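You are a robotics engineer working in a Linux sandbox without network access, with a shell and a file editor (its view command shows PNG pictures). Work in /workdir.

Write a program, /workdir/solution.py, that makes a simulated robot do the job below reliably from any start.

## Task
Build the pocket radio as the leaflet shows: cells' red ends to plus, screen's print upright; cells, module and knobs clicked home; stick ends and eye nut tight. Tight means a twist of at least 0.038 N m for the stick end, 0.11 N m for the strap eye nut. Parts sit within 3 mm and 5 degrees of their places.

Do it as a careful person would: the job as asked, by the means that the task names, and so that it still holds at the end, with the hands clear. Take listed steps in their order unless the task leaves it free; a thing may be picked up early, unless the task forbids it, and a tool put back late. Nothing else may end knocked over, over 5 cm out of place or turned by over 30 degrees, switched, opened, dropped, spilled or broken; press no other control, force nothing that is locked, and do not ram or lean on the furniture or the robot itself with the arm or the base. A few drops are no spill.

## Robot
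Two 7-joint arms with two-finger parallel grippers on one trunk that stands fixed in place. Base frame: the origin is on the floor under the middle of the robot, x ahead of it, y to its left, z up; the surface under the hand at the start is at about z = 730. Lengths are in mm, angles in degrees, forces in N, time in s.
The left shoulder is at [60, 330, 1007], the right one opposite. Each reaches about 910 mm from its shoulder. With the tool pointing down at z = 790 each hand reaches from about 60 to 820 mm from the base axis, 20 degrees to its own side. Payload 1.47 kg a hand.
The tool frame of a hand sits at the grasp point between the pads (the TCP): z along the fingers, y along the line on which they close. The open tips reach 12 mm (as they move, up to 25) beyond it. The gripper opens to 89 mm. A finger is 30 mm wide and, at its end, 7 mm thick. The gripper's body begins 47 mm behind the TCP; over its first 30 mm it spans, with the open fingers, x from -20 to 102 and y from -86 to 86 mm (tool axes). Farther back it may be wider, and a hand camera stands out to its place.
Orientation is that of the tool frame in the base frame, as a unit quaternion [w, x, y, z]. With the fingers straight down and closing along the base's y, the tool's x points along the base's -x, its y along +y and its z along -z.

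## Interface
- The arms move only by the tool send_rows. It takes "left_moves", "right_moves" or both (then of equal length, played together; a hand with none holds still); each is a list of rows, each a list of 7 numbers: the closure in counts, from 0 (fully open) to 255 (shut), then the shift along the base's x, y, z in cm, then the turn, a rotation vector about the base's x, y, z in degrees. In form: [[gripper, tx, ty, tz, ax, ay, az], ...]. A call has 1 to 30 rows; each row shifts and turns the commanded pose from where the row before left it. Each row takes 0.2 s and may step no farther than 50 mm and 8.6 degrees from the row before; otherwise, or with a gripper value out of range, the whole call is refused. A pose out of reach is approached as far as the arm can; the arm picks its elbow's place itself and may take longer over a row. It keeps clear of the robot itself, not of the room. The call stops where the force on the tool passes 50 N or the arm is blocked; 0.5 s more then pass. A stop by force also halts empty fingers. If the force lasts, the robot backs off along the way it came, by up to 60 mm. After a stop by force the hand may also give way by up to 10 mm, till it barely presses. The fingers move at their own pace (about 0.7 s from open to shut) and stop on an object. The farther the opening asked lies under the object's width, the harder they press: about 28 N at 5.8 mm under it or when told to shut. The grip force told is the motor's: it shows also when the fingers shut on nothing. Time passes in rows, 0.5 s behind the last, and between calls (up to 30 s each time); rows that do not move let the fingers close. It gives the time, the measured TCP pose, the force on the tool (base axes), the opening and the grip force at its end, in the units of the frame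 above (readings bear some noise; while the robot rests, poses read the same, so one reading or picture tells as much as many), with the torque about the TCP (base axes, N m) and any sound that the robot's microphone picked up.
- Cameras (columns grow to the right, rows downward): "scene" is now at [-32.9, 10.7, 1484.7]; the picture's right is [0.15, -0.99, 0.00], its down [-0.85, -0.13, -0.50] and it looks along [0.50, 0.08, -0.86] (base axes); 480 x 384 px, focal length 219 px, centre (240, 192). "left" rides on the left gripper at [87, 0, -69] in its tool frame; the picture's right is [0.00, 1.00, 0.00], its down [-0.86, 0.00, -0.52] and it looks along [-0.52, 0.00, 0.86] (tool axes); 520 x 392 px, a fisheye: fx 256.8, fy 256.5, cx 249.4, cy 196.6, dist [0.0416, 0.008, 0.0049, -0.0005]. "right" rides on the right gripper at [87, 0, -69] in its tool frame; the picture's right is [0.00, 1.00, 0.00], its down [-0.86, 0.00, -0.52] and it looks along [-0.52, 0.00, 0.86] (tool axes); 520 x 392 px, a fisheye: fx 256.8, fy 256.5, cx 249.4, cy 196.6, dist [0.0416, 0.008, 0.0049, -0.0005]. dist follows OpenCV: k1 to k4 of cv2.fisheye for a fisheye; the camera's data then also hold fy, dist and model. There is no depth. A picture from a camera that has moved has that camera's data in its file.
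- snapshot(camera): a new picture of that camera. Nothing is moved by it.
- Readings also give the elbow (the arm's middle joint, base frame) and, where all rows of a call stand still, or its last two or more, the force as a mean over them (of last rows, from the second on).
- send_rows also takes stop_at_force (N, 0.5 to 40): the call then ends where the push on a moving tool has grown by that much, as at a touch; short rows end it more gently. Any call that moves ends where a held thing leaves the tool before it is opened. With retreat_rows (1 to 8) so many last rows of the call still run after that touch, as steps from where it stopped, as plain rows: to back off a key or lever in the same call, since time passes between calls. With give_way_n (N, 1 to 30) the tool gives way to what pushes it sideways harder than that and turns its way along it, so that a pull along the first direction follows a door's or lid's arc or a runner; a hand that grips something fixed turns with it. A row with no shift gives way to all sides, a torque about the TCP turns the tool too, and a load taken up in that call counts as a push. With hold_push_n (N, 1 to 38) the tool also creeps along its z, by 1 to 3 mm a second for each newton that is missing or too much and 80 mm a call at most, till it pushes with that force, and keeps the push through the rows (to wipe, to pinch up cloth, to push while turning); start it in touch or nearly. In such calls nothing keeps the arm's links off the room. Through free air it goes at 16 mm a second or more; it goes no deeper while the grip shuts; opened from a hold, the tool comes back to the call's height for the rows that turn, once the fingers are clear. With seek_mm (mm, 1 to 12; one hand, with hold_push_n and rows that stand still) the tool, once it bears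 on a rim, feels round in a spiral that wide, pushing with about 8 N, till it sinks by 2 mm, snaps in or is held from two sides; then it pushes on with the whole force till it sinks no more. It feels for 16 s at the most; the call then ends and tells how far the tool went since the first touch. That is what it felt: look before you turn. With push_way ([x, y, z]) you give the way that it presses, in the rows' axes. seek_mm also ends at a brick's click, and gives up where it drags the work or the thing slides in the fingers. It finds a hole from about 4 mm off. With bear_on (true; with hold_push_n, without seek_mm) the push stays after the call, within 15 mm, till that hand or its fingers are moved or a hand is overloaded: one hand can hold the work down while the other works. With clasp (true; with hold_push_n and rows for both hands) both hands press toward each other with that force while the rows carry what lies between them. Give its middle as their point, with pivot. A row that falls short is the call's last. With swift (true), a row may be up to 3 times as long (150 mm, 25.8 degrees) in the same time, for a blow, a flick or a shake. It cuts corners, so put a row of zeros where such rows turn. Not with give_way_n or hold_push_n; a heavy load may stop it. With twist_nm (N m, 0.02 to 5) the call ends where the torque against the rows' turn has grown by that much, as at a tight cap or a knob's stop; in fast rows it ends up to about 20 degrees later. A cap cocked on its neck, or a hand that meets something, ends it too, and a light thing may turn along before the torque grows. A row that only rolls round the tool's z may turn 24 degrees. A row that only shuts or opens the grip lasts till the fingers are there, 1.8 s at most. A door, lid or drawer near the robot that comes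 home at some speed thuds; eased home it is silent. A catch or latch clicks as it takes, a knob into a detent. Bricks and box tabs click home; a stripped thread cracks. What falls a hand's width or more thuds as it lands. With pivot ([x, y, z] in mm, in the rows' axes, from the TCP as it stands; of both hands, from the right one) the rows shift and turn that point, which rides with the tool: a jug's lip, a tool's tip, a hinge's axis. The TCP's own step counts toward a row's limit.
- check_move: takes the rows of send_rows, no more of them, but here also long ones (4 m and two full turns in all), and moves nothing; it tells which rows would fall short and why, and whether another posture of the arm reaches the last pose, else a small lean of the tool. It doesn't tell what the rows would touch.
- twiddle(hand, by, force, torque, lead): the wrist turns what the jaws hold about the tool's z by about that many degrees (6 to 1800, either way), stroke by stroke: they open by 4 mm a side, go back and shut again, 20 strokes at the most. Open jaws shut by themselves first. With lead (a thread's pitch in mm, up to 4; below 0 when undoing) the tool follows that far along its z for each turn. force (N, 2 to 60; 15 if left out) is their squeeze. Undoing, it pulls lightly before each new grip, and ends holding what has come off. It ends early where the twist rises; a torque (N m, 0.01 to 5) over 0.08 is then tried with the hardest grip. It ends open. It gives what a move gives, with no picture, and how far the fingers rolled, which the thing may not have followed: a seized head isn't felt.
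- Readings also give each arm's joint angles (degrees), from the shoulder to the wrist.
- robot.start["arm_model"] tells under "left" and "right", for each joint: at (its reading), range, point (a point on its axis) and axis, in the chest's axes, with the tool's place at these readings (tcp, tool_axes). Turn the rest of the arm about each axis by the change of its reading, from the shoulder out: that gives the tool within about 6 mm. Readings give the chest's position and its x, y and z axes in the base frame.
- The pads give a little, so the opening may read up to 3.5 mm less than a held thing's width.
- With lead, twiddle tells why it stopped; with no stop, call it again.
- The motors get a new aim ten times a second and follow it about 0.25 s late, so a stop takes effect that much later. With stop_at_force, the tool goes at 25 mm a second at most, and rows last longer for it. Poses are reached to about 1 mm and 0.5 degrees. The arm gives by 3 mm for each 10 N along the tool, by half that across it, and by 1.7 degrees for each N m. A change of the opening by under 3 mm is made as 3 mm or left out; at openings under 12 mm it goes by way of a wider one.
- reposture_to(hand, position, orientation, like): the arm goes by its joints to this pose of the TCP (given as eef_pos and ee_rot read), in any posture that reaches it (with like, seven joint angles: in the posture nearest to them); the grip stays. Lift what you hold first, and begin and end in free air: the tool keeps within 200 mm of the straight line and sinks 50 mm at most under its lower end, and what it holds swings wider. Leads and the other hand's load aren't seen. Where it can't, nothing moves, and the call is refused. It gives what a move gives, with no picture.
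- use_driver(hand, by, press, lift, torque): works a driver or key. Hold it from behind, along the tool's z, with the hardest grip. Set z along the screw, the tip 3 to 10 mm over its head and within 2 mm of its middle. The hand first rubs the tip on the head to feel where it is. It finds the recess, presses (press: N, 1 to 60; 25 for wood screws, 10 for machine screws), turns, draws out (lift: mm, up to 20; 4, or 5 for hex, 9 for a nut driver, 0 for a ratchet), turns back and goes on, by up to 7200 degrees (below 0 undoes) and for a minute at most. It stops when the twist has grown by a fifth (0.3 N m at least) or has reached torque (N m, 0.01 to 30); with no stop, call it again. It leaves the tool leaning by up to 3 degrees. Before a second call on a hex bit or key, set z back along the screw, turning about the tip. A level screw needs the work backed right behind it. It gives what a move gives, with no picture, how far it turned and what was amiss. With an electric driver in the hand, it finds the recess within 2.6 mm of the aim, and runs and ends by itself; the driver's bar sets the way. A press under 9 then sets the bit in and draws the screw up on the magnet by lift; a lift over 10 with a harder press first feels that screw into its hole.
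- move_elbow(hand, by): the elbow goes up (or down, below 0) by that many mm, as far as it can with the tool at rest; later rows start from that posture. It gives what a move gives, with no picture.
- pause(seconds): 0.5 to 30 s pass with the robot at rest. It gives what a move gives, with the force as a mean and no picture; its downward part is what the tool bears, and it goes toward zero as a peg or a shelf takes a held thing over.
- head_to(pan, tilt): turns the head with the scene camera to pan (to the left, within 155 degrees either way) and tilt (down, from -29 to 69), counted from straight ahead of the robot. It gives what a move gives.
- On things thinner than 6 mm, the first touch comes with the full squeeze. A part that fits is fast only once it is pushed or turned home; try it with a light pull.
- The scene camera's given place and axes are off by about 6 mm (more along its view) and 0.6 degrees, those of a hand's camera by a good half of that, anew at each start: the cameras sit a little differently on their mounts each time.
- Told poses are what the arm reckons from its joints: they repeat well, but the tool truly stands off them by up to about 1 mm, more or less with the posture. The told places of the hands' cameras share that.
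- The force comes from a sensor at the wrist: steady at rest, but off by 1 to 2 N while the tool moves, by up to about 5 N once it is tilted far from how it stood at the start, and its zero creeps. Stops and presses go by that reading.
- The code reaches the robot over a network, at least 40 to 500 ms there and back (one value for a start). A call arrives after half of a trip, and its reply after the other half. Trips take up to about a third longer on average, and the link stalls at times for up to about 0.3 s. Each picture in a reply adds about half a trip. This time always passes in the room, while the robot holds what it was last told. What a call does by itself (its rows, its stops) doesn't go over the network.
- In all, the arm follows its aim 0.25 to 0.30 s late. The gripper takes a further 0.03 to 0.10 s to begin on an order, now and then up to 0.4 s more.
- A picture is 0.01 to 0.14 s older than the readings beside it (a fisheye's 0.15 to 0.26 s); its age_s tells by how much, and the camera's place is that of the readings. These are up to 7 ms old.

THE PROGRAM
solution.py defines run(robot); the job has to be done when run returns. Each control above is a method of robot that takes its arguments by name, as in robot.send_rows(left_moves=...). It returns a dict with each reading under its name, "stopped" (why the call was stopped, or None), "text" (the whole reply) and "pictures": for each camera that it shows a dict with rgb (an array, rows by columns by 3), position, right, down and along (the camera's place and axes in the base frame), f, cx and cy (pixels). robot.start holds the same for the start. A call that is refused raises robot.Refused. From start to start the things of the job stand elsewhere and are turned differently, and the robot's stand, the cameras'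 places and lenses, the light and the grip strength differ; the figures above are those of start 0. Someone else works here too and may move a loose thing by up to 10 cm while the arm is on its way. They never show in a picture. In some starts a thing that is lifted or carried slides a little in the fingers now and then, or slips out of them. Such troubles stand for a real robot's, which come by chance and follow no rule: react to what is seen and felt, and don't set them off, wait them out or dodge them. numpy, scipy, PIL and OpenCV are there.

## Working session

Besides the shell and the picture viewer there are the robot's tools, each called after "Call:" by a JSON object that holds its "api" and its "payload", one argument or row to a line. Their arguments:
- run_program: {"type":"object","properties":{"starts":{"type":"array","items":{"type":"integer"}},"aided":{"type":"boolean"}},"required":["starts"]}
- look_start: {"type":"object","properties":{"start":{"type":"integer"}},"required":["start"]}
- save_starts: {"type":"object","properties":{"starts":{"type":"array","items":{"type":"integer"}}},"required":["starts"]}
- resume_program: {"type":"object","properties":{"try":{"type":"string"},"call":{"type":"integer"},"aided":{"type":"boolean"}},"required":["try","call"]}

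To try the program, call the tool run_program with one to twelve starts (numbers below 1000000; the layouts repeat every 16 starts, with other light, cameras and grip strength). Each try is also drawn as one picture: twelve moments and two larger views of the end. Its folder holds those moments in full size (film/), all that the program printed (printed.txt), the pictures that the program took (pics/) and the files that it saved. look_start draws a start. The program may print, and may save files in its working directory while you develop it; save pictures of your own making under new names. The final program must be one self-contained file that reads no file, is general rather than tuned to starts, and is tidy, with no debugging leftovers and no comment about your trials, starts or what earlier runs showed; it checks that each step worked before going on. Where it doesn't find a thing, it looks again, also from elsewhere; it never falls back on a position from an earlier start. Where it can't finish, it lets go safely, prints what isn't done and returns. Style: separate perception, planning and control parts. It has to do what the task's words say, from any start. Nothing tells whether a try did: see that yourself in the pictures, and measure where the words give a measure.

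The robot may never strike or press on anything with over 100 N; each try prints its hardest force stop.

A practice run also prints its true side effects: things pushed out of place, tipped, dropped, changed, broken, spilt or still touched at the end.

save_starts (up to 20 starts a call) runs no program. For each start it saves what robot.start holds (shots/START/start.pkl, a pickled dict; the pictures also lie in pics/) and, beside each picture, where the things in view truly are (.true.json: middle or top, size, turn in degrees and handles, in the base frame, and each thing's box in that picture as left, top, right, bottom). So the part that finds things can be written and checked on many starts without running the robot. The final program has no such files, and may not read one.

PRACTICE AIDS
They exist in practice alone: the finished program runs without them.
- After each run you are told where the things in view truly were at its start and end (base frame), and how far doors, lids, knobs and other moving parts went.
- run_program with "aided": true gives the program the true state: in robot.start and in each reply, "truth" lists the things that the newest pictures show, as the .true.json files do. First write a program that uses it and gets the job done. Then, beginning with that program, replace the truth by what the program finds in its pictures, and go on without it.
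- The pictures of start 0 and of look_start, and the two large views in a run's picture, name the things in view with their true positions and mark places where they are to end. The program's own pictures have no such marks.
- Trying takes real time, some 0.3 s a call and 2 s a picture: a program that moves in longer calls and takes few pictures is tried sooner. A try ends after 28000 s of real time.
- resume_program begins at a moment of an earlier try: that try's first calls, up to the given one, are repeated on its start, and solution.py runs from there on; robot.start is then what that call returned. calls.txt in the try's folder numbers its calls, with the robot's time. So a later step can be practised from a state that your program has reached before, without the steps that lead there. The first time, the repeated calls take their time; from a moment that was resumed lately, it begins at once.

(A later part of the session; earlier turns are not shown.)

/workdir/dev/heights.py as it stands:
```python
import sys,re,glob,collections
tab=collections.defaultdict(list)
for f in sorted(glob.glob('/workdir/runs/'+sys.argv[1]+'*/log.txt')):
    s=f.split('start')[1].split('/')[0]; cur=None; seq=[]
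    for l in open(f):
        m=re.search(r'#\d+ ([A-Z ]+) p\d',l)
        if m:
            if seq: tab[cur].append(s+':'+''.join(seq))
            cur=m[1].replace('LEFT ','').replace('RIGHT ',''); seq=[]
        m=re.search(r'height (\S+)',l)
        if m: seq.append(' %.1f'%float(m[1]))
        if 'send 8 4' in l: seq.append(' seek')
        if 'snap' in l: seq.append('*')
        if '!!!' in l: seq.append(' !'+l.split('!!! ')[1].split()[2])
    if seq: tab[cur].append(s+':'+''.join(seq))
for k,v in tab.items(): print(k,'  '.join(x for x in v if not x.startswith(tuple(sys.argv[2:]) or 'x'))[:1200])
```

```bash
cd /workdir; python dev/heights.py 016; n=$(grep -n "SCREEN BOARD" runs/016_start41/log.txt | head -1 | cut -d: -f1); tail -n +$n runs/016_start41/log.txt | cut -c1-175 | sed 's/stopped in row [0-9]* ([a-z]* hand)//' | head -62
```

```text
CELL 36: 6.8*  36: 14.0 6.9*  37: 7.3*  37: 13.2 7.5*  40: 6.5*  40: 12.9 7.0*  41: 13.8 13.6 14.0 13.5 8.0*  41: 7.0*  42: 6.3*  42: 6.8*  43: 7.2*  43: 14.1 10.8 10.7 13.9 14.1 14.1 14.0 11.0 10.6 14.1 8.5*  44: 6.3*  44: 6.6*  45: 6.6*  45: 13.0 12.9 12.7 13.0 7.0*  46: 13.2 8.1*  46: 6.9*  47: 6.5*  47: 7.1*
LINK MODULE 36: 1.3*  37: 5.1*  40: 2.5*  41: 0.6*  42: 3.6*  43: 1.7*  44: !is  44: 0.6*  45: 1.1*  46: !is  46: 1.1*  47: 3.5*
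SCREEN BOARD 36: 0.5  37: 0.1  40: !slipped !isn't !wasn't !wasn't !wasn't  40: !closed  40: !closed  40: !closed  40: !is  40: !closed  40: !closed  40: !closed  40: !closed  40: !is  40: !closed  40: !closed  40: !closed  40: !closed  40: !closed  40: !closed !board  41: 0.7  42: 0.9  43: 0.3  44: 0.5  45: !met  45: !met  45: !met  45: !met  45: 0.5  46: 1.0  47: 0.3
THROTTLE GIMBAL 36: 0.6  37: -0.1  41: 0.1  42: 0.8  43: -0.2  44: -0.1  45: -0.2  46: !found  46: 0.2  47: -0.3
PITCH GIMBAL 36: 0.1  37: -0.2  41: -0.0  42: 0.2  43: 0.1  44: -0.2  45: -0.5 !wasn't !wasn't !wasn't !wasn't !wasn't !wasn't !wasn't !wasn't !wasn't  46: 0.4  47: 0.0
FACE SHELL 36: 0.1  37: -0.0  41: 4.0 3.7 3.8 23.0 22.9 22.9 23.0 22.9 23.0 22.9 18.3 18.4 22.1 18.2 seek 12.5 13.1 !didn't !didn't  41: 22.9 16.2 16.2 22.2 15.6 15.7 23.0 15.8 15.9 15.6 15.6 15.6 22.8 15.7 seek 12.6 12.7 !didn't  41: !slipped  41: 22.9 14.7 14.7 20.0 12.8 12.7 14.9 12.6 12.7 13.6 12.6 12.6 14.2 12.7 seek 7.3 9.2 !didn't  41: 22.3 13.5 13.6 22.7 22.7 22.7 22.8 22.7 22.7 23.1 22.9 22.9 22.9 23.0 seek 23.0 23.0 !didn't  41: 23.0 23.0 23.0 22.9 22.9 22.9 22.8 22.8 22.9 22.7 22.7 22.8 22.8 22.9 seek 22.9 23.0 !didn't  41: !slipped !isn't !wasn't !wasn't !wasn't !wasn't !wasn't !wasn't !wasn't !wasn't !wasn't !wasn't !wasn't !shell  42: 0.3  43: 0.6  44: -0.1  45: 0.1  46: -0.0  47: 0.1
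EYE NUT 36: 4.8  37: !lies  37: !lies  37: !lies  37: !lies  37: !lies  37: !lies  37: !lies  37: !lies  37: !lies  37: !lies  37: !lies  37: !lies  37: !lies  37: !lies  37: !lies  37: !lies  37: !lies  37: !lies  37: !lies  37: !lies !nut  42: 8.9 5.4  43: !lies  43: !lies  43: 5.1  44: 4.7  45: !lies  45: 5.0  46: 5.2  47: 5.6
KNOB 36: 0.6*  36: 0.6*  42: 0.2*  42: 1.0*  43: 0.3*  43: 0.9*  44: 0.4*  44: 7.7 0.5*  45: 0.8*  45: 0.2*  46: 0.5*  46: 2.0*  47: 6.4 -0.1*  47: 0.6*
STICK END 36: 7.3 3.1  36: !lies  36: !lies  36: 3.1  42: 2.7  42: 2.5  43: 7.3 2.9  43: !fell  43: 3.6  44: 2.5  44: 2.9  45: 5.9  45: 1.1  46: 3.0  46: 3.0  47: 5.4  47: 3.3
272 #176 SCREEN BOARD p41 screen board [ 562.8 -309.8  757.7] y141 t6 sc0.73 | err [-0.2  0.2 -0.3] y51.0 t6
279 #179     hover p42 [-0.1  0.4 -0. ] screen board [ 562.6 -309.5  757.7] y141 t6 sc0.85 | err [-0.4  0.5 -0.3] y51.0 t6
288 #185     took right builds open +14 w 20.8 off [ 0.5 -0.1  0.4] [  8.  22. -10. 124.  16.  35. -65.]
295 #188      fit_in_hand p43 d [ 0.1 -0.2  0.5] [0.1 0.5 0.3] screen board [630.4 -24.2 790.6] y-0 t1 sc0.77 | err [-0.6 -0.2  0.6] y-90.0 t1
295 #188      fit_in_hand p43 d [ 0.  -0.2 -2.5] [0.1 0.5 0.3] screen board [630.4 -24.2 790.6] y-0 t1 sc0.77 | err [-0.6 -0.2  0.6] y-90.0 t1
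295 #188      fit_in_hand p43 d [ 0.  -0.2 -5.4] [0.1 0.5 0.3] screen board [630.4 -24.1 790.6] y-0 t1 sc0.77 | err [-0.6 -0.1  0.6] y-90.0 t1
295 #188      fit_in_hand p43 d [-0.9  0.  -2.5] [-0.   1.8  0.3] screen board [630.2 -23.4 785.1] y-0 t2 sc0.59 | err [-0.8  0.6 -4.9] y-90.0 t1
295 #188      fit_in_hand p43 d [ 0.1 -0.2  3.5] [0.1 0.5 0.3] screen board [630.4 -24.2 790.6] y-0 t1 sc0.77 | err [-0.6 -0.2  0.6] y-90.0 t1
295 #188      track p43 d [-0.1 -0.3 -0. ] [ 0.   0.  -0.5] shell [642.1 -24.8 767.7] y-1 t0 sc0.87
302 #193       send 3 at [630.7, -5.6, 788.5] F [0.3, -0.6, 0.1] T [0.02, 0.01, 0.0] w 20.8   : TOUCH
302 #193       height 0.7 [ 0.4 -0.6]
316 #202      track p45 d [ 0.  -0.4  0. ] [-0.  -0.   0.5] shell [642.2 -25.3 767.7] y-0 t0 sc0.80
316 #202      confirm p45 d [-0.3 -0.2  0.6] [ 0.1  1.1 -0.6] screen board [630.1 -25.5 772.3] y-1 t1 sc0.78 | err [-0.9 -0.5  0.3] y-91.0 t0
323 #208 THROTTLE GIMBAL p47 throttle gimbal [ 707.  -316.7  765. ] y81 t0 sc0.80 | err [0.  0.3 0. ] y81.0 t0
334 #213     hover p48 [ 0.2  0.2 -0. ] throttle gimbal [ 707.2 -316.5  765. ] y81 t0 sc0.88 | err [0.2 0.5 0. ] y81.0 t0
344 #219     took right builds open +14 w 46.1 off [-0.1 -0.6  0.3] [ 2. 47. -2. 80.  2. 54. 99.]
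349 #222      fit_in_hand p49 d [-0.3 -0.2 -0. ] [-0.  -0.3  0. ] throttle gimbal [670.9  19.3 790.3] y90 t0 sc0.79 | err [-0.1  0.3 -0.7] y90.0 t0
349 #222      fit_in_hand p49 d [ 0.4 -0.2 -1.8] [ 0.   4.8 -0. ] throttle gimbal [670.9  18.7 789.1] y90 t5 sc0.71 | err [-0.1 -0.3 -1.9] y90.0 t0
349 #222      fit_in_hand p49 d [ 1.7 -0.1 -4.1] [ 0.  -0.9  0. ] throttle gimbal [670.8  17.4 788.4] y90 t1 sc0.61 | err [-0.2 -1.6 -2.6] y90.0 t0
349 #222      fit_in_hand p49 d [ 2.9  0.3 -4.8] [-0.  -1.1 -0. ] throttle gimbal [670.5  16.2 786.1] y90 t1 sc0.53 | err [-0.5 -2.8 -4.9] y90.0 t0
349 #222      fit_in_hand p49 d [-0.2 -0.2  2.9] [-0.  -0.2  0. ] throttle gimbal [670.9  19.2 790.4] y90 t0 sc0.79 | err [-0.1  0.2 -0.6] y90.0 t0
349 #222      track p49 d [ 0.  -0.3  0. ] [-0.  0. -0.] shell [642.2 -25.6 767.7] y-0 t0 sc0.82
358 #229       send 3 at [671.1, 18.5, 785.1] F [-0.1, 0.0, 0.2] T [0.16, -0.05, 0.01] w 46.1   : TOUCH
358 #229       height 0.1 [-0.1  0.5]
372 #238      track p51 d [ 0.2 -0.1  0. ] [ 0.  -0.  -0.1] shell [642.4 -25.7 767.8] y-0 t0 sc0.84
372 #238      confirm p51 d [-0.3 -0.1  0.1] [-0.5  0.4 -0.3] throttle gimbal [671.5  18.  768.1] y89 t1 sc0.85 | err [0.5 0.  0.1] y90.0 t0
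379 #244 PITCH GIMBAL p53 pitch gimbal [ 705.9 -246.9  765. ] y25 t0 sc0.83 | err [-0.1  0.1 -0. ] y26.0 t0
390 #249     hover p54 [0.5 0.2 0. ] pitch gimbal [ 706.4 -246.7  765. ] y25 t0 sc0.88 | err [ 0.4  0.3 -0. ] y26.0 t0
397 #252     took right builds open +14 w 46.1 off [ 0.1 -0.6 -0.1] [ 8. 48. -1. 78.  1. 55. 71.]
401 #255      fit_in_hand p55 d [-0.5 -0.2  0.3] [ 0.  -0.1  0. ] pitch gimbal [671.3 -69.3 788.7] y-0 t0 sc0.82 | err [ 0.3  0.7 -1.3] y0.0 t0
401 #255      fit_in_hand p55 d [-0.3 -0.2 -2. ] [-0.   2.7  0. ] pitch gimbal [671.3 -69.6 788. ] y-0 t3 sc0.75 | err [ 0.3  0.4 -2. ] y0.0 t0
401 #255      fit_in_hand p55 d [ 1.4 -0.2 -3.9] [ 0.  -0.6 -0. ] pitch gimbal [671.3 -71.2 786.9] y-0 t1 sc0.63 | err [ 0.3 -1.2 -3.1] y0.0 t0
401 #255      fit_in_hand p55 d [ 3.6 -0.  -5.6] [ 0.  -0.9 -0. ] pitch gimbal [671.1 -73.3 785.6] y-0 t1 sc0.55 | err [ 0.1 -3.3 -4.4] y0.0 t0
401 #255      fit_in_hand p55 d [-0.4 -0.2  3.2] [ 0.  -0.1  0. ] pitch gimbal [671.3 -69.4 788.8] y-0 t0 sc0.82 | err [ 0.3  0.6 -1.2] y0.0 t0
401 #255      track p55 d [0.1 0.7 0. ] [-0.   0.   0.1] shell [642.5 -25.1 767.8] y-0 t0 sc0.85
409 #261       send 3 at [671.8, -69.6, 785.7] F [-0.4, -1.2, 0.5] T [0.18, -0.06, -0.01] w 46.1   : TOUCH
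409 #261       height -0.0 [ 0.7 -0. ]
423 #270      track p57 d [ 0.  -0.3  0. ] [0.  0.  0.1] shell [642.5 -25.4 767.8] y-0 t0 sc0.79
423 #270      confirm p57 d [ 0.6 -0.3  0.2] [-0.2 -0.5 -0.3] pitch gimbal [671.7 -69.6 768.2] y-0 t1 sc0.87 | err [-0.3  0.4  0.2] y0.0 t0
435 #278 FACE SHELL p59 face shell [646.3 299.  759.8] y-160 t7 sc0.94 | err [ 0.3 -1.  -0.2] y110.0 t7
441 #281     hover p60 [-0.4  0.2 -0. ] face shell [645.9 299.3 759.8] y-160 t7 sc0.90 | err [-0.1 -0.7 -0.2] y110.0 t7
450 #287     took left builds open +14 w 46.1 off [-0.4  0.4 -0.3] [ 10.  31. -10. 105.  16.  46. -80.]
457 #290      fit_in_hand p61 d [-0.1  1.5  0.1] [ 0.1 -0.9  0.1] face shell [644.2 -25.1 801. ] y-0 t1 sc0.87 | err [ 0.2 -0.1 -0. ] y-90.0 t1
457 #290      fit_in_hand p61 d [-0.1  1.5 -2.9] [ 0.2 -0.9  0.1] face shell [644.2 -25.1 800.9] y-0 t1 sc0.87 | err [ 0.2 -0.1 -0.1] y-90.0 t1
457 #290      fit_in_hand p61 d [-0.   1.5 -5.9] [ 0.2 -0.9  0.1] face shell [644.2 -25.1 800.9] y-0 t1 sc0.87 | err [ 0.2 -0.1 -0.1] y-90.0 t1
457 #290      fit_in_hand p61 d [-1.4  0.1  1.3] [-0.   0.6  0.1] face shell [642.8 -25.9 790.6] y-0 t1 sc0.57 | err [ -1.2  -0.9 -10.4] y-90.0 t1
457 #290      fit_in_hand p61 d [-0.1  1.5  3. ] [ 0.1 -1.   0.1] face shell [644.2 -25.1 801. ] y-0 t1 sc0.87 | err [ 0.2 -0.1 -0. ] y-90.0 t1
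457 #290      track p61 d [ 0.1  0.4 -0. ] [-0.  -0.  -0.1] shell [642.5 -25.  767.8] y-0 t0 sc0.00
457 #290      track p61 d [ 0.1 -0.3  0. ] [-0.   0.   0.5] shell [642.6 -25.7 767.8] y2 t0 sc0.87
462 #294       align [-0.6 -0.1 -0.3] [-0.2  0.3  0.2]
468 #298       send 3 at [665.9, -24.5, 804.7] F [-0.2, 0.0, -0.4] T [0.05, -0.07, -0.03] w 46.1   : TOUCH
468 #298       height 4.0 [-0.1  0.1]
472 #299       send 3 at [666.0, -24.4, 804.5] F [0.1, -0.2, 1.2] T [0.07, -0.1, -0.01] w 46.1   
472 #299       height 3.7 [0.1 0.3]
472 #300      fit_in_hand p62 d [0.  0.2 0. ] [ 0.2 -0.2 -0. ] face shell [642.9 -25.4 771.8] y3 t1 sc0.90 | err [-0.1 -0.4 -0.2] y-87.0 t1
472 #300      fit_in_hand p62 d [ 0.1  0.2 -3. ] [ 0.2 -0.2 -0. ] face shell [642.9 -25.4 771.8] y3 t1 sc0.90 | err [-0.1 -0.4 -0.2] y-87.0 t1
472 #300      fit_in_hand p62 d [ 0.1  0.3 -5.9] [ 0.2 -0.2  0. ] face shell [642.9 -25.4 771.8] y3 t1 sc0.90 | err [-0.1 -0.4 -0.2] y-87.0 t1
472 #300      fit_in_hand p62 d [ 0.9  0.2 -1.7] [-0.1 -1.8  0.1] face shell [642.9 -25.2 764.5] y3 t2 sc0.63 | err [-0.1 -0.2 -7.5] y-87.0 t1
472 #300      fit_in_hand p62 d [-0.   0.2  3. ] [ 0.2 -0.3 -0. ] face shell [642.9 -25.4 771.8] y3 t1 sc0.90 | err [-0.1 -0.4 -0.2] y-87.0 t1
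472 #300       height 3.8 [0.2 0.2]
474 #302      fit_in_hand p63 d [0.  0.2 0.2] [0.2 0.1 0. ] face shell [643.1 -26.  801.2] y3 t1 sc0.88 | err [ 0.1 -0.   0.2] y-87.0 t1
474 #302      fit_in_hand p63 d [ 0.   0.2 -2.8] [0.2 0.1 0. ] face shell [643.1 -26.  801.2] y3 t1 sc0.88 | err [ 0.1 -0.   0.2] y-87.0 t1
```

```bash
cd /workdir && wc -l src/*.py dev/*.py
```

```text
    84 src/a_geometry.py
    17 src/b_models.py
   168 src/b_models2.py
    46 src/b_models3.py
   100 src/b_models4.py
   102 src/c_view.py
    69 src/d_calib.py
   106 src/e_fit.py
   245 src/f_find.py
    27 src/f_marks.py
    98 src/g_arm.py
   279 src/h_grasp.py
   155 src/i_hand.py
   388 src/j_job.py
    60 dev/ba.py
    37 dev/base.py
    38 dev/collect.py
    20 dev/colours.py
   110 dev/ctl.py
    29 dev/dims.py
    39 dev/ds.py
    25 dev/dump_fits.py
     9 dev/ed.py
     9 dev/exp1.py
    28 dev/feat.py
    15 dev/feat2.py
    15 dev/feat3.py
    49 dev/fitdims.py
    16 dev/heights.py
    23 dev/kin.py
    70 dev/log.py
    17 dev/rec.py
    12 dev/show.py
    13 dev/snap.py
    18 dev/stickfaces.py
    19 dev/test_bore.py
    16 dev/test_cell.py
    34 dev/test_close.py
    22 dev/test_hold.py
    40 dev/test_plan.py
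    15 dev/test_survey.py
    47 dev/vis.py
  2729 total
```

```bash
cd /workdir && cat src/a_geometry.py src/b_models*.py src/c_view.py
```

```text
"""Builds the pocket radio from the parts that lie around its jig.

Lengths are in mm and angles in degrees; a pose is a 4 x 4 matrix. The file has five parts:
geometry, models of the things, perception, planning, and control with the job's steps.
"""
import contextlib
import dataclasses
import functools
import itertools

import cv2
import numpy as np
from scipy.optimize import least_squares
from scipy.spatial.transform import Rotation

# ======================================================================================
# Geometry
# ======================================================================================

X, Y, Z = np.eye(3)


def shift(x=0.0, y=0.0, z=0.0):
    pose = np.eye(4)
    pose[:3, 3] = x, y, z
    return pose


def turn(axis, angle=1.0):
    """A turn about the origin; the axis's length multiplies the angle."""
    pose = np.eye(4)
    pose[:3, :3] = cv2.Rodrigues(np.radians(angle) * np.asarray(axis, float))[0]
    return pose


def inverse(pose):
    back = np.eye(4)
    back[:3, :3] = pose[:3, :3].T
    back[:3, 3] = -pose[:3, :3].T @ pose[:3, 3]
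    return back


def apply(pose, points):
    return np.asarray(points, float) @ pose[:3, :3].T + pose[:3, 3]


def placed(pose, position):
    """The same orientation at another position."""
    moved = pose.copy()
    moved[:3, 3] = position
    return moved


def nudged(pose, step, about=None):
    """The pose after a shift step[:3] and a turn step[3:] about a point, both in the outer axes."""
    about = pose[:3, 3] if about is None else about
    return shift(*(about + step[:3])) @ turn(step[3:]) @ shift(*-about) @ pose


def turn_between(start, end):
    """The rotation vector, in the outer axes, that leads from one orientation to the other."""
    return Rotation.from_matrix(end[:3, :3] @ start[:3, :3].T).as_rotvec(degrees=True)


def swing(start, end):
    """The rotation vector of the shortest turn from one direction to the other."""
    axis = np.cross(start, end)
    return unit(axis) * np.degrees(np.arctan2(norm(axis), np.dot(start, end)))


def norm(vectors):
    return np.linalg.norm(vectors, axis=-1)


def unit(vectors):
    return vectors / np.maximum(norm(vectors), 1e-9)[..., None]


def heading(vector):
    return np.degrees(np.arctan2(vector[1], vector[0]))


def wrapped(angle, period=360.0):
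    return (angle + period / 2) % period - period / 2


# ======================================================================================
# Models of the things
# ======================================================================================

BENCH_Z = 730.0
BOARD_Z = 741.0

# The shell's frame has its origin under the shell's middle, on the board; x points to the gimbals' side.
# A floor mark: its place, its bars and the window around it (half sizes), and the colour mix that shows it.
PLUS = [(5.6, 1.5), (1.5, 5.6)], (6.7, 6.7), (0, 1, 0)
MINUS = [(1.5, 5.6)], (4, 7.4), (0, 1, 0)
FLOOR_MARKS = [((-42.0, 25.5, 3.2), *PLUS), ((-42.0, -49.5, 3.2), *PLUS),
               ((-42.0, 50.65, 3.2), *MINUS), ((-42.0, -24.35, 3.2), *MINUS),
               ((29.3, 43.9, 3.2), [(2.4, 17.75)], (6.7, 20), (1, 0, -1)),
               ((29.3, -44.05, 3.2), [(4.0, 17.75)], (6.7, 20), (-1, 0, 1))]


def disc(diameter, x=0.0, y=0.0):
    angles = np.linspace(0, 2 * np.pi, 24 if diameter > 10 else 12, endpoint=False)
    return np.c_[x + diameter / 2 * np.cos(angles), y + diameter / 2 * np.sin(angles)]


def oblong(length, width, x=0.0, y=0.0, corner=0.0):
    angles = np.radians([0, 30, 60, 90] if corner else [45])
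    return np.array([(x + sx * (length / 2 - corner) + corner * np.cos(a + k * np.pi / 2),
                      y + sy * (width / 2 - corner) + corner * np.sin(a + k * np.pi / 2))
                     for k, (sx, sy) in enumerate(((1, 1), (-1, 1), (-1, -1), (1, -1))) for a in angles])


def spaced(length, spacing):
    """Evenly spread fractions of a length, about the spacing apart."""
    count = max(1, int(length / spacing + 0.63))
    return (np.arange(count) + 0.5) / count


class Prism:
    """A convex outline drawn out along z; with no height, it is a print or a hole in a surface."""

    def __init__(self, outline, low, high, colour=None, pose=np.eye(4), edged=True):
        self.outline, self.low, self.high = outline, low, high
        self.colour, self.pose, self.edged = colour, pose, edged
        self.sides = np.c_[np.roll(outline, -1, 0) - outline, np.zeros(len(outline))]
        self.outward = unit(np.cross(self.sides, Z))
        normals = np.vstack([self.outward, Z, -Z]) @ pose[:3, :3].T
        offsets = np.r_[(self.outward[:, :2] * outline).sum(1), high, -low] + normals @ pose[:3, 3]
        self.planes = np.c_[normals, -offsets]
        self.corners = apply(pose, [(*point, z) for z in (low, high) for point in outline])

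    def clearance(self, points):
        """How far the points lie outside; below zero inside."""
        return (points @ self.planes[:, :3].T + self.planes[:, 3]).max(-1)

    def edges(self, spacing):
        """Points on the edges, each with its direction and the normals of the two faces that meet there."""
        found = []
        for i, (corner, side, out) in enumerate(zip(self.outline, self.sides, self.outward)):
            for fraction in spaced(norm(side), spacing):
                point = corner + fraction * side[:2]
                found.append([(*point, self.high), side / spacing * spaced(norm(side), spacing)[0] * 2,
                              out if self.high > self.low else -Z, Z])
                if self.high > self.low:
                    found.append([(*point, self.low), found[-1][1], out, -Z])
            if self.high - self.low > 2.5:
                for fraction in spaced(self.high - self.low, spacing):
                    found.append([(*corner, self.low + fraction * (self.high - self.low)), Z, out, self.outward[i - 1]])
        found = np.array(found) @ self.pose[:3, :3].T
        found[:, 0] += self.pose[:3, 3]
        return found

    def skin(self, spacing):
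        """Points spread over the faces, each with its normal."""
        least, size = self.outline.min(0), np.ptp(self.outline, axis=0)
        caps = [least + size * fractions for fractions in itertools.product(*(spaced(s, spacing) for s in size))]
        caps = [point for point in caps if ((point - self.outline) * self.outward[:, :2]).sum(1).max() < -0.8]
        found = [[(*point, self.high), Z] for point in caps]
        if self.high - self.low > 2.5:
            found += [[(*point, self.low), -Z] for point in caps]
            ends = np.cumsum(norm(self.sides))
            for along in spaced(ends[-1], spacing) * ends[-1]:
                i = np.searchsorted(ends, along)
                point = self.outline[i] + self.sides[i, :2] * (1 - (ends[i] - along) / norm(self.sides[i]))
                found += [[(*point, self.low + fraction * (self.high - self.low)), self.outward[i]]
                          for fraction in spaced(self.high - self.low, spacing)]
        found = np.reshape(found, (-1, 2, 3)) @ self.pose[:3, :3].T
        found[:, 0] += self.pose[:3, 3]
        return found


class Shape:
    """A thing made of prisms, with the sample points by which it is fitted to pictures."""

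    def __init__(self, prisms, spacing=None):
        self.solids = [prism for prism in prisms if prism.high > prism.low]
        self.planes = np.vstack([solid.planes for solid in self.solids])
        self.firsts = np.cumsum([0] + [len(solid.planes) for solid in self.solids[:-1]])
        self.corners = np.vstack([solid.corners for solid in self.solids])
        self.middle = (self.corners.min(0) + self.corners.max(0)) / 2
        self.radius = norm(self.corners - self.middle).max()
        self.points = np.vstack([self.corners, *(solid.corners.mean(0) for solid in self.solids)])
        if spacing:
            self.edges = np.vstack([prism.edges(spacing) for prism in prisms if prism.edged])
            self.points = np.vstack([self.points, self.edges[:, 0]])
            skin, colours = [np.zeros((0, 2, 3))], []
            for i, prism in enumerate(prisms):
                if prism.colour:
                    points = prism.skin(1.4 * spacing)
                    for cover in prisms[i + 1:]:
                        points = points[cover.clearance(points[:, 0]) > 0.8]
                    skin.append(points)
                    colours += [prism.colour] * len(points)
            self.skin, self.colours = np.vstack(skin), np.array(colours)

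    def clearance(self, points):
        return np.min([solid.clearance(points) for solid in self.solids], 0)

    def hides(self, points, eye):
        """Which of the points the shape hides from the eye; all in the shape's own frame."""
        start = points @ self.planes[:, :3].T + self.planes[:, 3] + 0.15
        rate = (eye - points) @ self.planes[:, :3].T
        crossing = -start / np.where(np.abs(rate) < 1e-9, 1e-9, rate)
        enter = np.maximum.reduceat(np.where(rate <= -1e-9, crossing, 0.0), self.firsts, 1)
        leave = np.minimum.reduceat(np.where(rate > -1e-9, crossing, 1.0), self.firsts, 1)
        return (np.maximum(enter, 0) < np.minimum(leave, 1)).any(1)


class Thing:
    """A shape at a pose. A part also has its kind and a score for how well the pictures bore it out."""

    def __init__(self, shape, pose, kind=None, score=0.0):
        self.shape, self.pose, self.kind, self.score = shape, pose, kind, score
        self.back = inverse(pose)
        self.middle = apply(pose, shape.middle)

    def at(self, pose):
        return Thing(self.shape, pose, self.kind, self.score)

    def points(self):
        return apply(self.pose, self.shape.points)

    def clearance(self, points):
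        return self.shape.clearance(apply(self.back, points))

    def hides(self, points, eye):
        return self.shape.hides(apply(self.back, points), apply(self.back, eye))

    def gap(self, others, most=30.0):
        """The smallest distance to the other things, up to a limit; below zero where they overlap."""
        own = self.points()
        for other in others:
            close = own[norm(own - other.middle) < other.shape.radius + most]
            if len(close):
                most = min(most, other.clearance(close).min(), self.clearance(other.points()).min())
        return most


# The hand, in the tool's frame.
DOWN = turn(Y, 180)
WIDEST = 88.8
PALM = Prism(oblong(46, 172, 3), -150, -47)
WRIST = Prism(disc(92), -250, -110)
HAND_CAMERA = Prism(oblong(76, 90, 64), -110, -47)
CAMERA_IN_TOOL = shift(87, 0, -69) @ turn(Z, 90) @ turn(X, -31.11)


def finger_reach(opening):
    """How far the fingertips stand beyond the TCP."""
    return np.interp(opening, [0, 8, 19, 33, 47, 68, 89], [24.6, 25.2, 25.4, 24.8, 23.3, 19.0, 12.1])


def finger_prisms(opening):
    """The two fingers with their links."""
    tip, half = finger_reach(opening), opening / 2
    return [prism for side in (1, -1) for prism in (
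        Prism(oblong(30, 40, 0, tip - 20, corner=5), -half * side - 3.5 * (side + 1), -half * side - 3.5 * (side - 1),
              pose=turn(X, 90)),
        Prism(oblong(20, 12, 0, side * (half + 6)), tip - 40, tip - 7),
        Prism(oblong(36, 20, 0, side * (half + 11)), -50, tip - 38),
        Prism(oblong(28, 42, 0, side * (half + 22)), -50, tip - 52))]


@functools.lru_cache(None)
def hand_shape(opening):
    return Shape([*finger_prisms(opening), PALM, WRIST, HAND_CAMERA], 8)

SIDES = (1, -1)
ALONG_Y = turn(X, -90)

# Things that stay where they are, in the shell's frame.
BACK_SHELL = Shape([Prism(oblong(130, 158, corner=12), 0, 7.5, "dark"), Prism(disc(4.7, 9), 30, 53.5, "steel")], 4)
JIG = Shape([Prism(outline, 0, 6.5) for a in SIDES for b in SIDES
             for outline in (oblong(6, 36, 68.8 * a, 68 * b), oblong(36, 6, 53.8 * a, 83 * b))])
STRIPS = Shape([Prism(oblong(3, 44, x, y), 0, 3) for x in (-127.5, -106.5) for y in (167, 268)]
               + [Prism(oblong(30, 7, -30, y), 0, 6.5) for y in (-181.5, -241.7)], 8)
BOARD = Shape([Prism(oblong(300, 640, -35), -30, 0)])
BENCH = Shape([Prism(oblong(1000, 1500, 230, 290), -60, BENCH_Z - BOARD_Z)])
WORK_AREA = (-22, 25, 0), (220, 455)
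MAT_LINES = [((-205, 0, -11), (-205, 330 * side, -11)) for side in SIDES] + [
    ((-200, 350 * side, -11), (120, 350 * side, -11)) for side in SIDES]
LEAFLET_PLAY = 50.0
SURROUNDINGS = Shape([Prism(oblong(400, 500, 200), -50, 330, pose=shift(148, -50, -11) @ turn(Y, 26)),
                      Prism(oblong(90, 110, 195, 315), -11, 16), Prism(oblong(400, 400, 180, 715), -11, 5)])

# The parts, each in a frame that lies as the shell's once the part is in its place.
CELL = Shape([Prism(disc(18.3), -22.1, 32.3, "green", ALONG_Y), Prism(disc(18.3), -31.3, -22.1, "red", ALONG_Y),
              Prism(disc(6), -32.4, -31.3, None, ALONG_Y, edged=False)], 3)
MODULE = Shape([Prism(oblong(33.2, 23.2), 0, 24.7, "brass")], 3)
SCREEN = Shape([Prism(oblong(21.8, 108), 0, 1.0, "board"), Prism(oblong(21.3, 51.8), 1.0, 12.7, "dark"),
                Prism(oblong(16.5, 46.6), 12.7, 12.7, "display"), Prism(oblong(7.9, 9.7, 0, -15), 12.7, 12.7, "dark")]
               + [prism for side in SIDES for prism in (
                   Prism(oblong(11, 11, 0, 44 * side), 1.0, 7.7, "steel"),
                   Prism(disc(5.5, 0, 44 * side), 7.7, 25.3, "steel"),
                   Prism(disc(4.4, 0, 32 * side), 1.0, 1.0))], 3)
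FACE_SHELL = Shape([Prism(oblong(129.8, 157.8, corner=11.2), 0, 25.9, "white"),
                    Prism(oblong(16.6, 47.6, -12), 25.9, 25.9),
                    Prism(oblong(42, 29, 24.5, corner=4), 25.9, 38, "grey"),
                    Prism(disc(10, 34), 38, 38, "white"), Prism(disc(6.8, 9), 38, 38)]
                   + [Prism(disc(size, x, 44 * side), 25.9, 25.9)
                      for side in SIDES for size, x in ((39.4, 29), (8.5, -12))], 6)
KNOB = Shape([Prism(disc(15.6), 0, 12.4, "orange")], 2)
STICK_END = Shape([Prism(disc(12.5), 0, 17.5, "steel")], 2)
EYE_NUT = Shape([Prism(disc(16.4), 0, 10.1, "brass"), Prism(disc(14, 0, 16.8), -1.4, 1.4, "brass", turn(X, 90))]
                + [Prism(disc(8.6, 0, 16.8), z, z, None, turn(X, 90)) for z in (-1.4, 1.4)], 2)


def gimbal_shape(colour):
    return Shape([Prism(oblong(45.9, 45.9, corner=3), 0, 26.2, "dark"), Prism(disc(38.2), 26.2, 30.6, colour),
                  Prism(disc(31.1), 30.6, 30.6, "dark"), Prism(disc(7), 30.6, 39, None, edged=False),
                  Prism(disc(3.8), 39, 48, "steel")]
                 + [Prism(disc(3.8, 19 * a, 19 * b), 26.8, 26.8) for a in SIDES for b in SIDES], 4)


# Colours against the board's wood, as log(red / green), log(blue / green) and log brightness: mean and spread.
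COLOURS = {"wood": ((0.0, 0.0, -0.03), (0.03, 0.04, 0.2)), "mat": ((-0.32, 0.16, -0.12), (0.055, 0.045, 0.25)),
           "red": ((0.85, 0.12, -0.6), (0.3, 0.12, 0.45)), "green": ((-0.78, -0.35, -0.4), (0.2, 0.13, 0.33)),
           "blue": ((-0.55, 0.75, -0.65), (0.15, 0.18, 0.55)), "orange": ((0.38, -0.36, -0.33), (0.12, 0.19, 0.37)),
           "brass": ((0.06, -0.4, -0.35), (0.1, 0.22, 0.4)), "white": ((-0.14, 0.24, 0.4), (0.04, 0.055, 0.2)),
           "grey": ((-0.13, 0.25, -0.32), (0.04, 0.06, 0.25)), "steel": ((-0.11, 0.2, 0.0), (0.06, 0.08, 0.35)),
           "display": ((-0.2, 0.15, 0.22), (0.045, 0.06, 0.16)), "board": ((-0.52, -0.04, -0.75), (0.19, 0.11, 0.33)),
           "dark": ((-0.1, 0.19, -0.95), (0.13, 0.16, 0.4))}

UPRIGHT = np.eye(4)
LYING = turn(Y, 90)
ROUND = 30


@dataclasses.dataclass(eq=False)
class Kind:
    """A sort of part.

    colours, blob: what gives it away in a picture, and the width of that patch.
    sure: the score from which a fit counts as the part.
    rests: the orientations in which it can lie, each with the turn about the vertical after which it looks the same.
    symmetry: the turn about its own z after which it fits its seat again.
    grips: the ways to hold it that leave room for the fingers in the radio, each as the place of the
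        fingertips' middle, the turn of the jaws about z, and the width.
    bore: the diameter of a hole that alone tells its bottom from its top.
    ribbed: whether ribs alone tell its top from its other sides.
    """

    name: str
    shape: Shape
    colours: tuple
    blob: int
    sure: float
    rests: list
    symmetry: int
    grips: list
    bore: float = 0.0
    ribbed: bool = False


def gimbal_kind(name, colour):
    return Kind(name, gimbal_shape(colour), (colour, "dark"), 22, 0.45, [(UPRIGHT, 90), (LYING, 360)], 90,
                [((0, 0, 18), 90, 46)])


# From the largest to the smallest.
KINDS = {kind.name: kind for kind in (
    Kind("face shell", FACE_SHELL, ("white",), 60, 0.45, [(UPRIGHT, 360)], 360,
         [((24.5, 0, 28), 90, 46), ((24.5, 0, 29), 0, 30)]),
    Kind("screen board", SCREEN, ("display", "board"), 26, 0.42, [(UPRIGHT, 360)], 360,
         [((0, y, z), 90, 21.3) for y in (-20, 20) for z in (3.5, 6.5)]),
    gimbal_kind("pitch gimbal", "blue"),
    gimbal_kind("throttle gimbal", "red"),
    Kind("cell", CELL, ("green",), 18, 0.45, [(UPRIGHT, 360)], 360, [((0, 0, -5), 90, 18.3)]),
    Kind("link module", MODULE, ("brass",), 15, 0.42, [(UPRIGHT, 180), (LYING, 180)], 180,
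         [((0, 0, 12), 0, 23.5)], ribbed=True),
    Kind("eye nut", EYE_NUT, ("brass",), 8, 0.47,
         [(LYING @ turn(Z, roll), 360) for roll in (0, 60, 120)] + [(turn(Y, 115) @ turn(Z, 90), 360), (UPRIGHT, 180)],
         ROUND, [((0, 0, 2.5), 0, 16.4)]),
    Kind("knob", KNOB, ("orange",), 7, 0.42, [(UPRIGHT, 0), (LYING, 180)], ROUND,
         [((0, 0, 2.5), 0, 15.8)], bore=6.0),
    Kind("stick end", STICK_END, ("steel",), 7, 0.47, [(LYING, 180), (UPRIGHT, 0)], ROUND,
         [((0, 0, 5), 0, 12.5)], bore=3.8))}


@dataclasses.dataclass(eq=False)
class Step:
    """One part's way into the radio.

    seat: where its origin ends, in the shell's frame.
    rim: how high over the seat it can first hit something.
    caught: from how high over the seat it is guided, and may be pushed or turned home.
    push: the force that clicks it home. thread: the pitch and the twist that makes it tight.
    """

    name: str
    kind: Kind
    seat: tuple
    rim: float
    caught: float
    push: float = 0.0
    thread: tuple = ()


# In the leaflet's order.
STEPS = (
    Step("left cell", KINDS["cell"], (-42, 37.85, 14), 14, 9, push=22),
    Step("right cell", KINDS["cell"], (-42, -37.15, 14), 14, 9, push=22),
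    Step("link module", KINDS["link module"], (35.5, 0, 3), 10, 5.5, push=26),
    Step("screen board", KINDS["screen board"], (-12, 0, 18), 9, 2.2),
    Step("throttle gimbal", KINDS["throttle gimbal"], (29, 44, 3), 12, 2.2),
    Step("pitch gimbal", KINDS["pitch gimbal"], (29, -44, 3), 12, 2.2),
    Step("face shell", KINDS["face shell"], (0, 0, 8), 24, 2.0),
    Step("eye nut", KINDS["eye nut"], (9, 0, 46), 8, 6, thread=(0.8, 0.16)),
    Step("left knob", KINDS["knob"], (-12, 44, 36), 8, 6, push=24),
    Step("right knob", KINDS["knob"], (-12, -44, 36), 8, 6, push=24),
    Step("left stick end", KINDS["stick end"], (29, 44, 44), 8, 6, thread=(0.7, 0.06)),
    Step("right stick end", KINDS["stick end"], (29, -44, 44), 8, 6, thread=(0.7, 0.06)))


# ======================================================================================
# Perception
# ======================================================================================

class View:
    """One picture with the pose of its camera and, for a hand's camera, of the tool."""

    def __init__(self, picture, tool_position=None, opening=0.0, mount=CAMERA_IN_TOOL):
        self.rgb = np.asarray(picture["rgb"], np.float32)
        self.focal = np.array([picture["f"], picture.get("fy", picture["f"])])
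        self.centre = np.array([picture["cx"], picture["cy"]])
        self.distortion = picture.get("dist")
        self.camera = np.eye(4)
        self.camera[:3] = np.transpose([picture[key] for key in ("right", "down", "along", "position")])
        self.tensors = {0: edge_tensor(self.rgb)}
        self.tints, self.ground, self.likeness = None, None, {}
        if tool_position is not None:
            self.tool = placed(self.camera @ inverse(CAMERA_IN_TOOL), tool_position)
            self.camera = self.tool @ mount
            self.gripper = Thing(Shape([PALM, *finger_prisms(opening)]), self.tool)

    def project(self, points, camera=None):
        local = apply(inverse(self.camera if camera is None else camera), points)
        if self.distortion is None:
            return self.centre + self.focal * local[..., :2] / np.maximum(local[..., 2:], 1.0)
        radius = norm(local[..., :2]) + 1e-9
        angle = np.arctan2(radius, local[..., 2])
        bent = angle * np.polyval([*self.distortion[::-1], 1.0], angle ** 2)
        return self.centre + self.focal * local[..., :2] * (bent / radius)[..., None]

    def scale_at(self, point):
        """Pixels for each mm at that point."""
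        return self.focal[0] / norm(point - self.camera[:3, 3])

    def tensor(self, blur=0):
        """The edge tensor, smeared over so many pixels for a rough search."""
        if blur not in self.tensors:
            self.tensors[blur] = cv2.GaussianBlur(self.tensors[0], (0, 0), blur) * np.hypot(1, blur)
        return self.tensors[blur]

    def balance(self, site):
        """Takes the board's wood nearby as the measure for all colours, since glare and shade vary."""
        spots = apply(site, [(x, y, 0) for x in range(-180, 111, 8) for y in range(-312, 313, 8)
                             if abs(x) > 75 or abs(y) > 90])
        pixels = self.project(spots[in_sight(self, spots)])
        if len(pixels) < 60:
            pixels = np.mgrid[60:460:8, 20:200:8].reshape(2, -1).T
        logs = np.log(cv2.GaussianBlur(self.rgb, (0, 0), 0.7) + 10)
        colours = sample(logs, pixels[None])[0]
        woody = (colours[:, 0] > colours[:, 1]) & (colours[:, 1] > colours[:, 2] + 0.09)
        woody |= woody.sum() < 40
        usual = np.median(colours[woody], 0)
        woody &= np.abs(colours - usual).max(1) < 0.45
        sums = np.zeros((len(logs) // 8 + 1, logs.shape[1] // 8 + 1, 4), np.float32)
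        np.add.at(sums, tuple(pixels[woody, ::-1].astype(int).T // 8), np.c_[colours - usual, woody][woody])
        sums = cv2.resize(cv2.GaussianBlur(sums, (0, 0), 4), logs.shape[1::-1])
        logs -= usual + sums[..., :3] / (sums[..., 3:] + 0.01)
        self.tints = logs @ np.float32([[1, 0, 1 / 3], [-1, -1, 1 / 3], [0, 1, 1 / 3]])
        self.ground = self.density(*COLOURS["wood"]) + self.density(*COLOURS["mat"]) + 2.0
        for ends in MAT_LINES:
            spots = apply(site, np.linspace(*ends, 40))
            spots = spots[in_sight(self, spots)]
            if len(spots) > 8:
                mat = np.median(sample(self.tints, self.project(spots)[None])[0], 0)
                if mat[0] < -0.18 and mat[2] > -0.6:
                    self.ground += 0.4 * self.density(mat, COLOURS["mat"][1])

    def density(self, mean, spread):
        mean, spread = np.float32([mean, spread])
        return np.exp(-0.5 * (((self.tints - mean) / spread) ** 2).sum(2)) / spread.prod()

    def colour(self, name):
        """Per pixel, from 0 to 1, how much more it looks like this colour than like the ground."""
        if name not in self.likeness:
            own = self.density(*COLOURS[name])
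            self.likeness[name] = own / (own + self.ground)
        return self.likeness[name]

    def flattened(self, frame, half, scale, image=None):
        """The picture laid on the frame's xy plane: rows run along its x, columns along its y."""
        xs, ys = (np.arange(-round(h * scale), round(h * scale) + 1) / scale for h in half)
        points = apply(frame, np.stack(np.broadcast_arrays(xs[:, None], ys[None], 0.0), -1))
        return sample(self.rgb if image is None else image, self.project(points))


def sample(image, pixels):
    pixels = np.asarray(pixels, np.float32)
    return cv2.remap(image, pixels[..., 0], pixels[..., 1], cv2.INTER_LINEAR)


def peak(response):
    """The highest value of a response map and its place, from the map's middle, finer than a cell."""
    cell = np.array(np.unravel_index(response.argmax(), response.shape))
    place = cell - (np.array(response.shape) - 1) / 2
    if (cell == 0).any() or (cell == np.array(response.shape) - 1).any():
        return -1.0, place
    for axis, step in enumerate(np.eye(2, dtype=int)):
        before, top, after = (response[tuple(cell + k * step)] for k in (-1, 0, 1))
        place[axis] += 0.5 * (before - after) / min(before - 2 * top + after, -1e-9)
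    return float(response.max()), place
```

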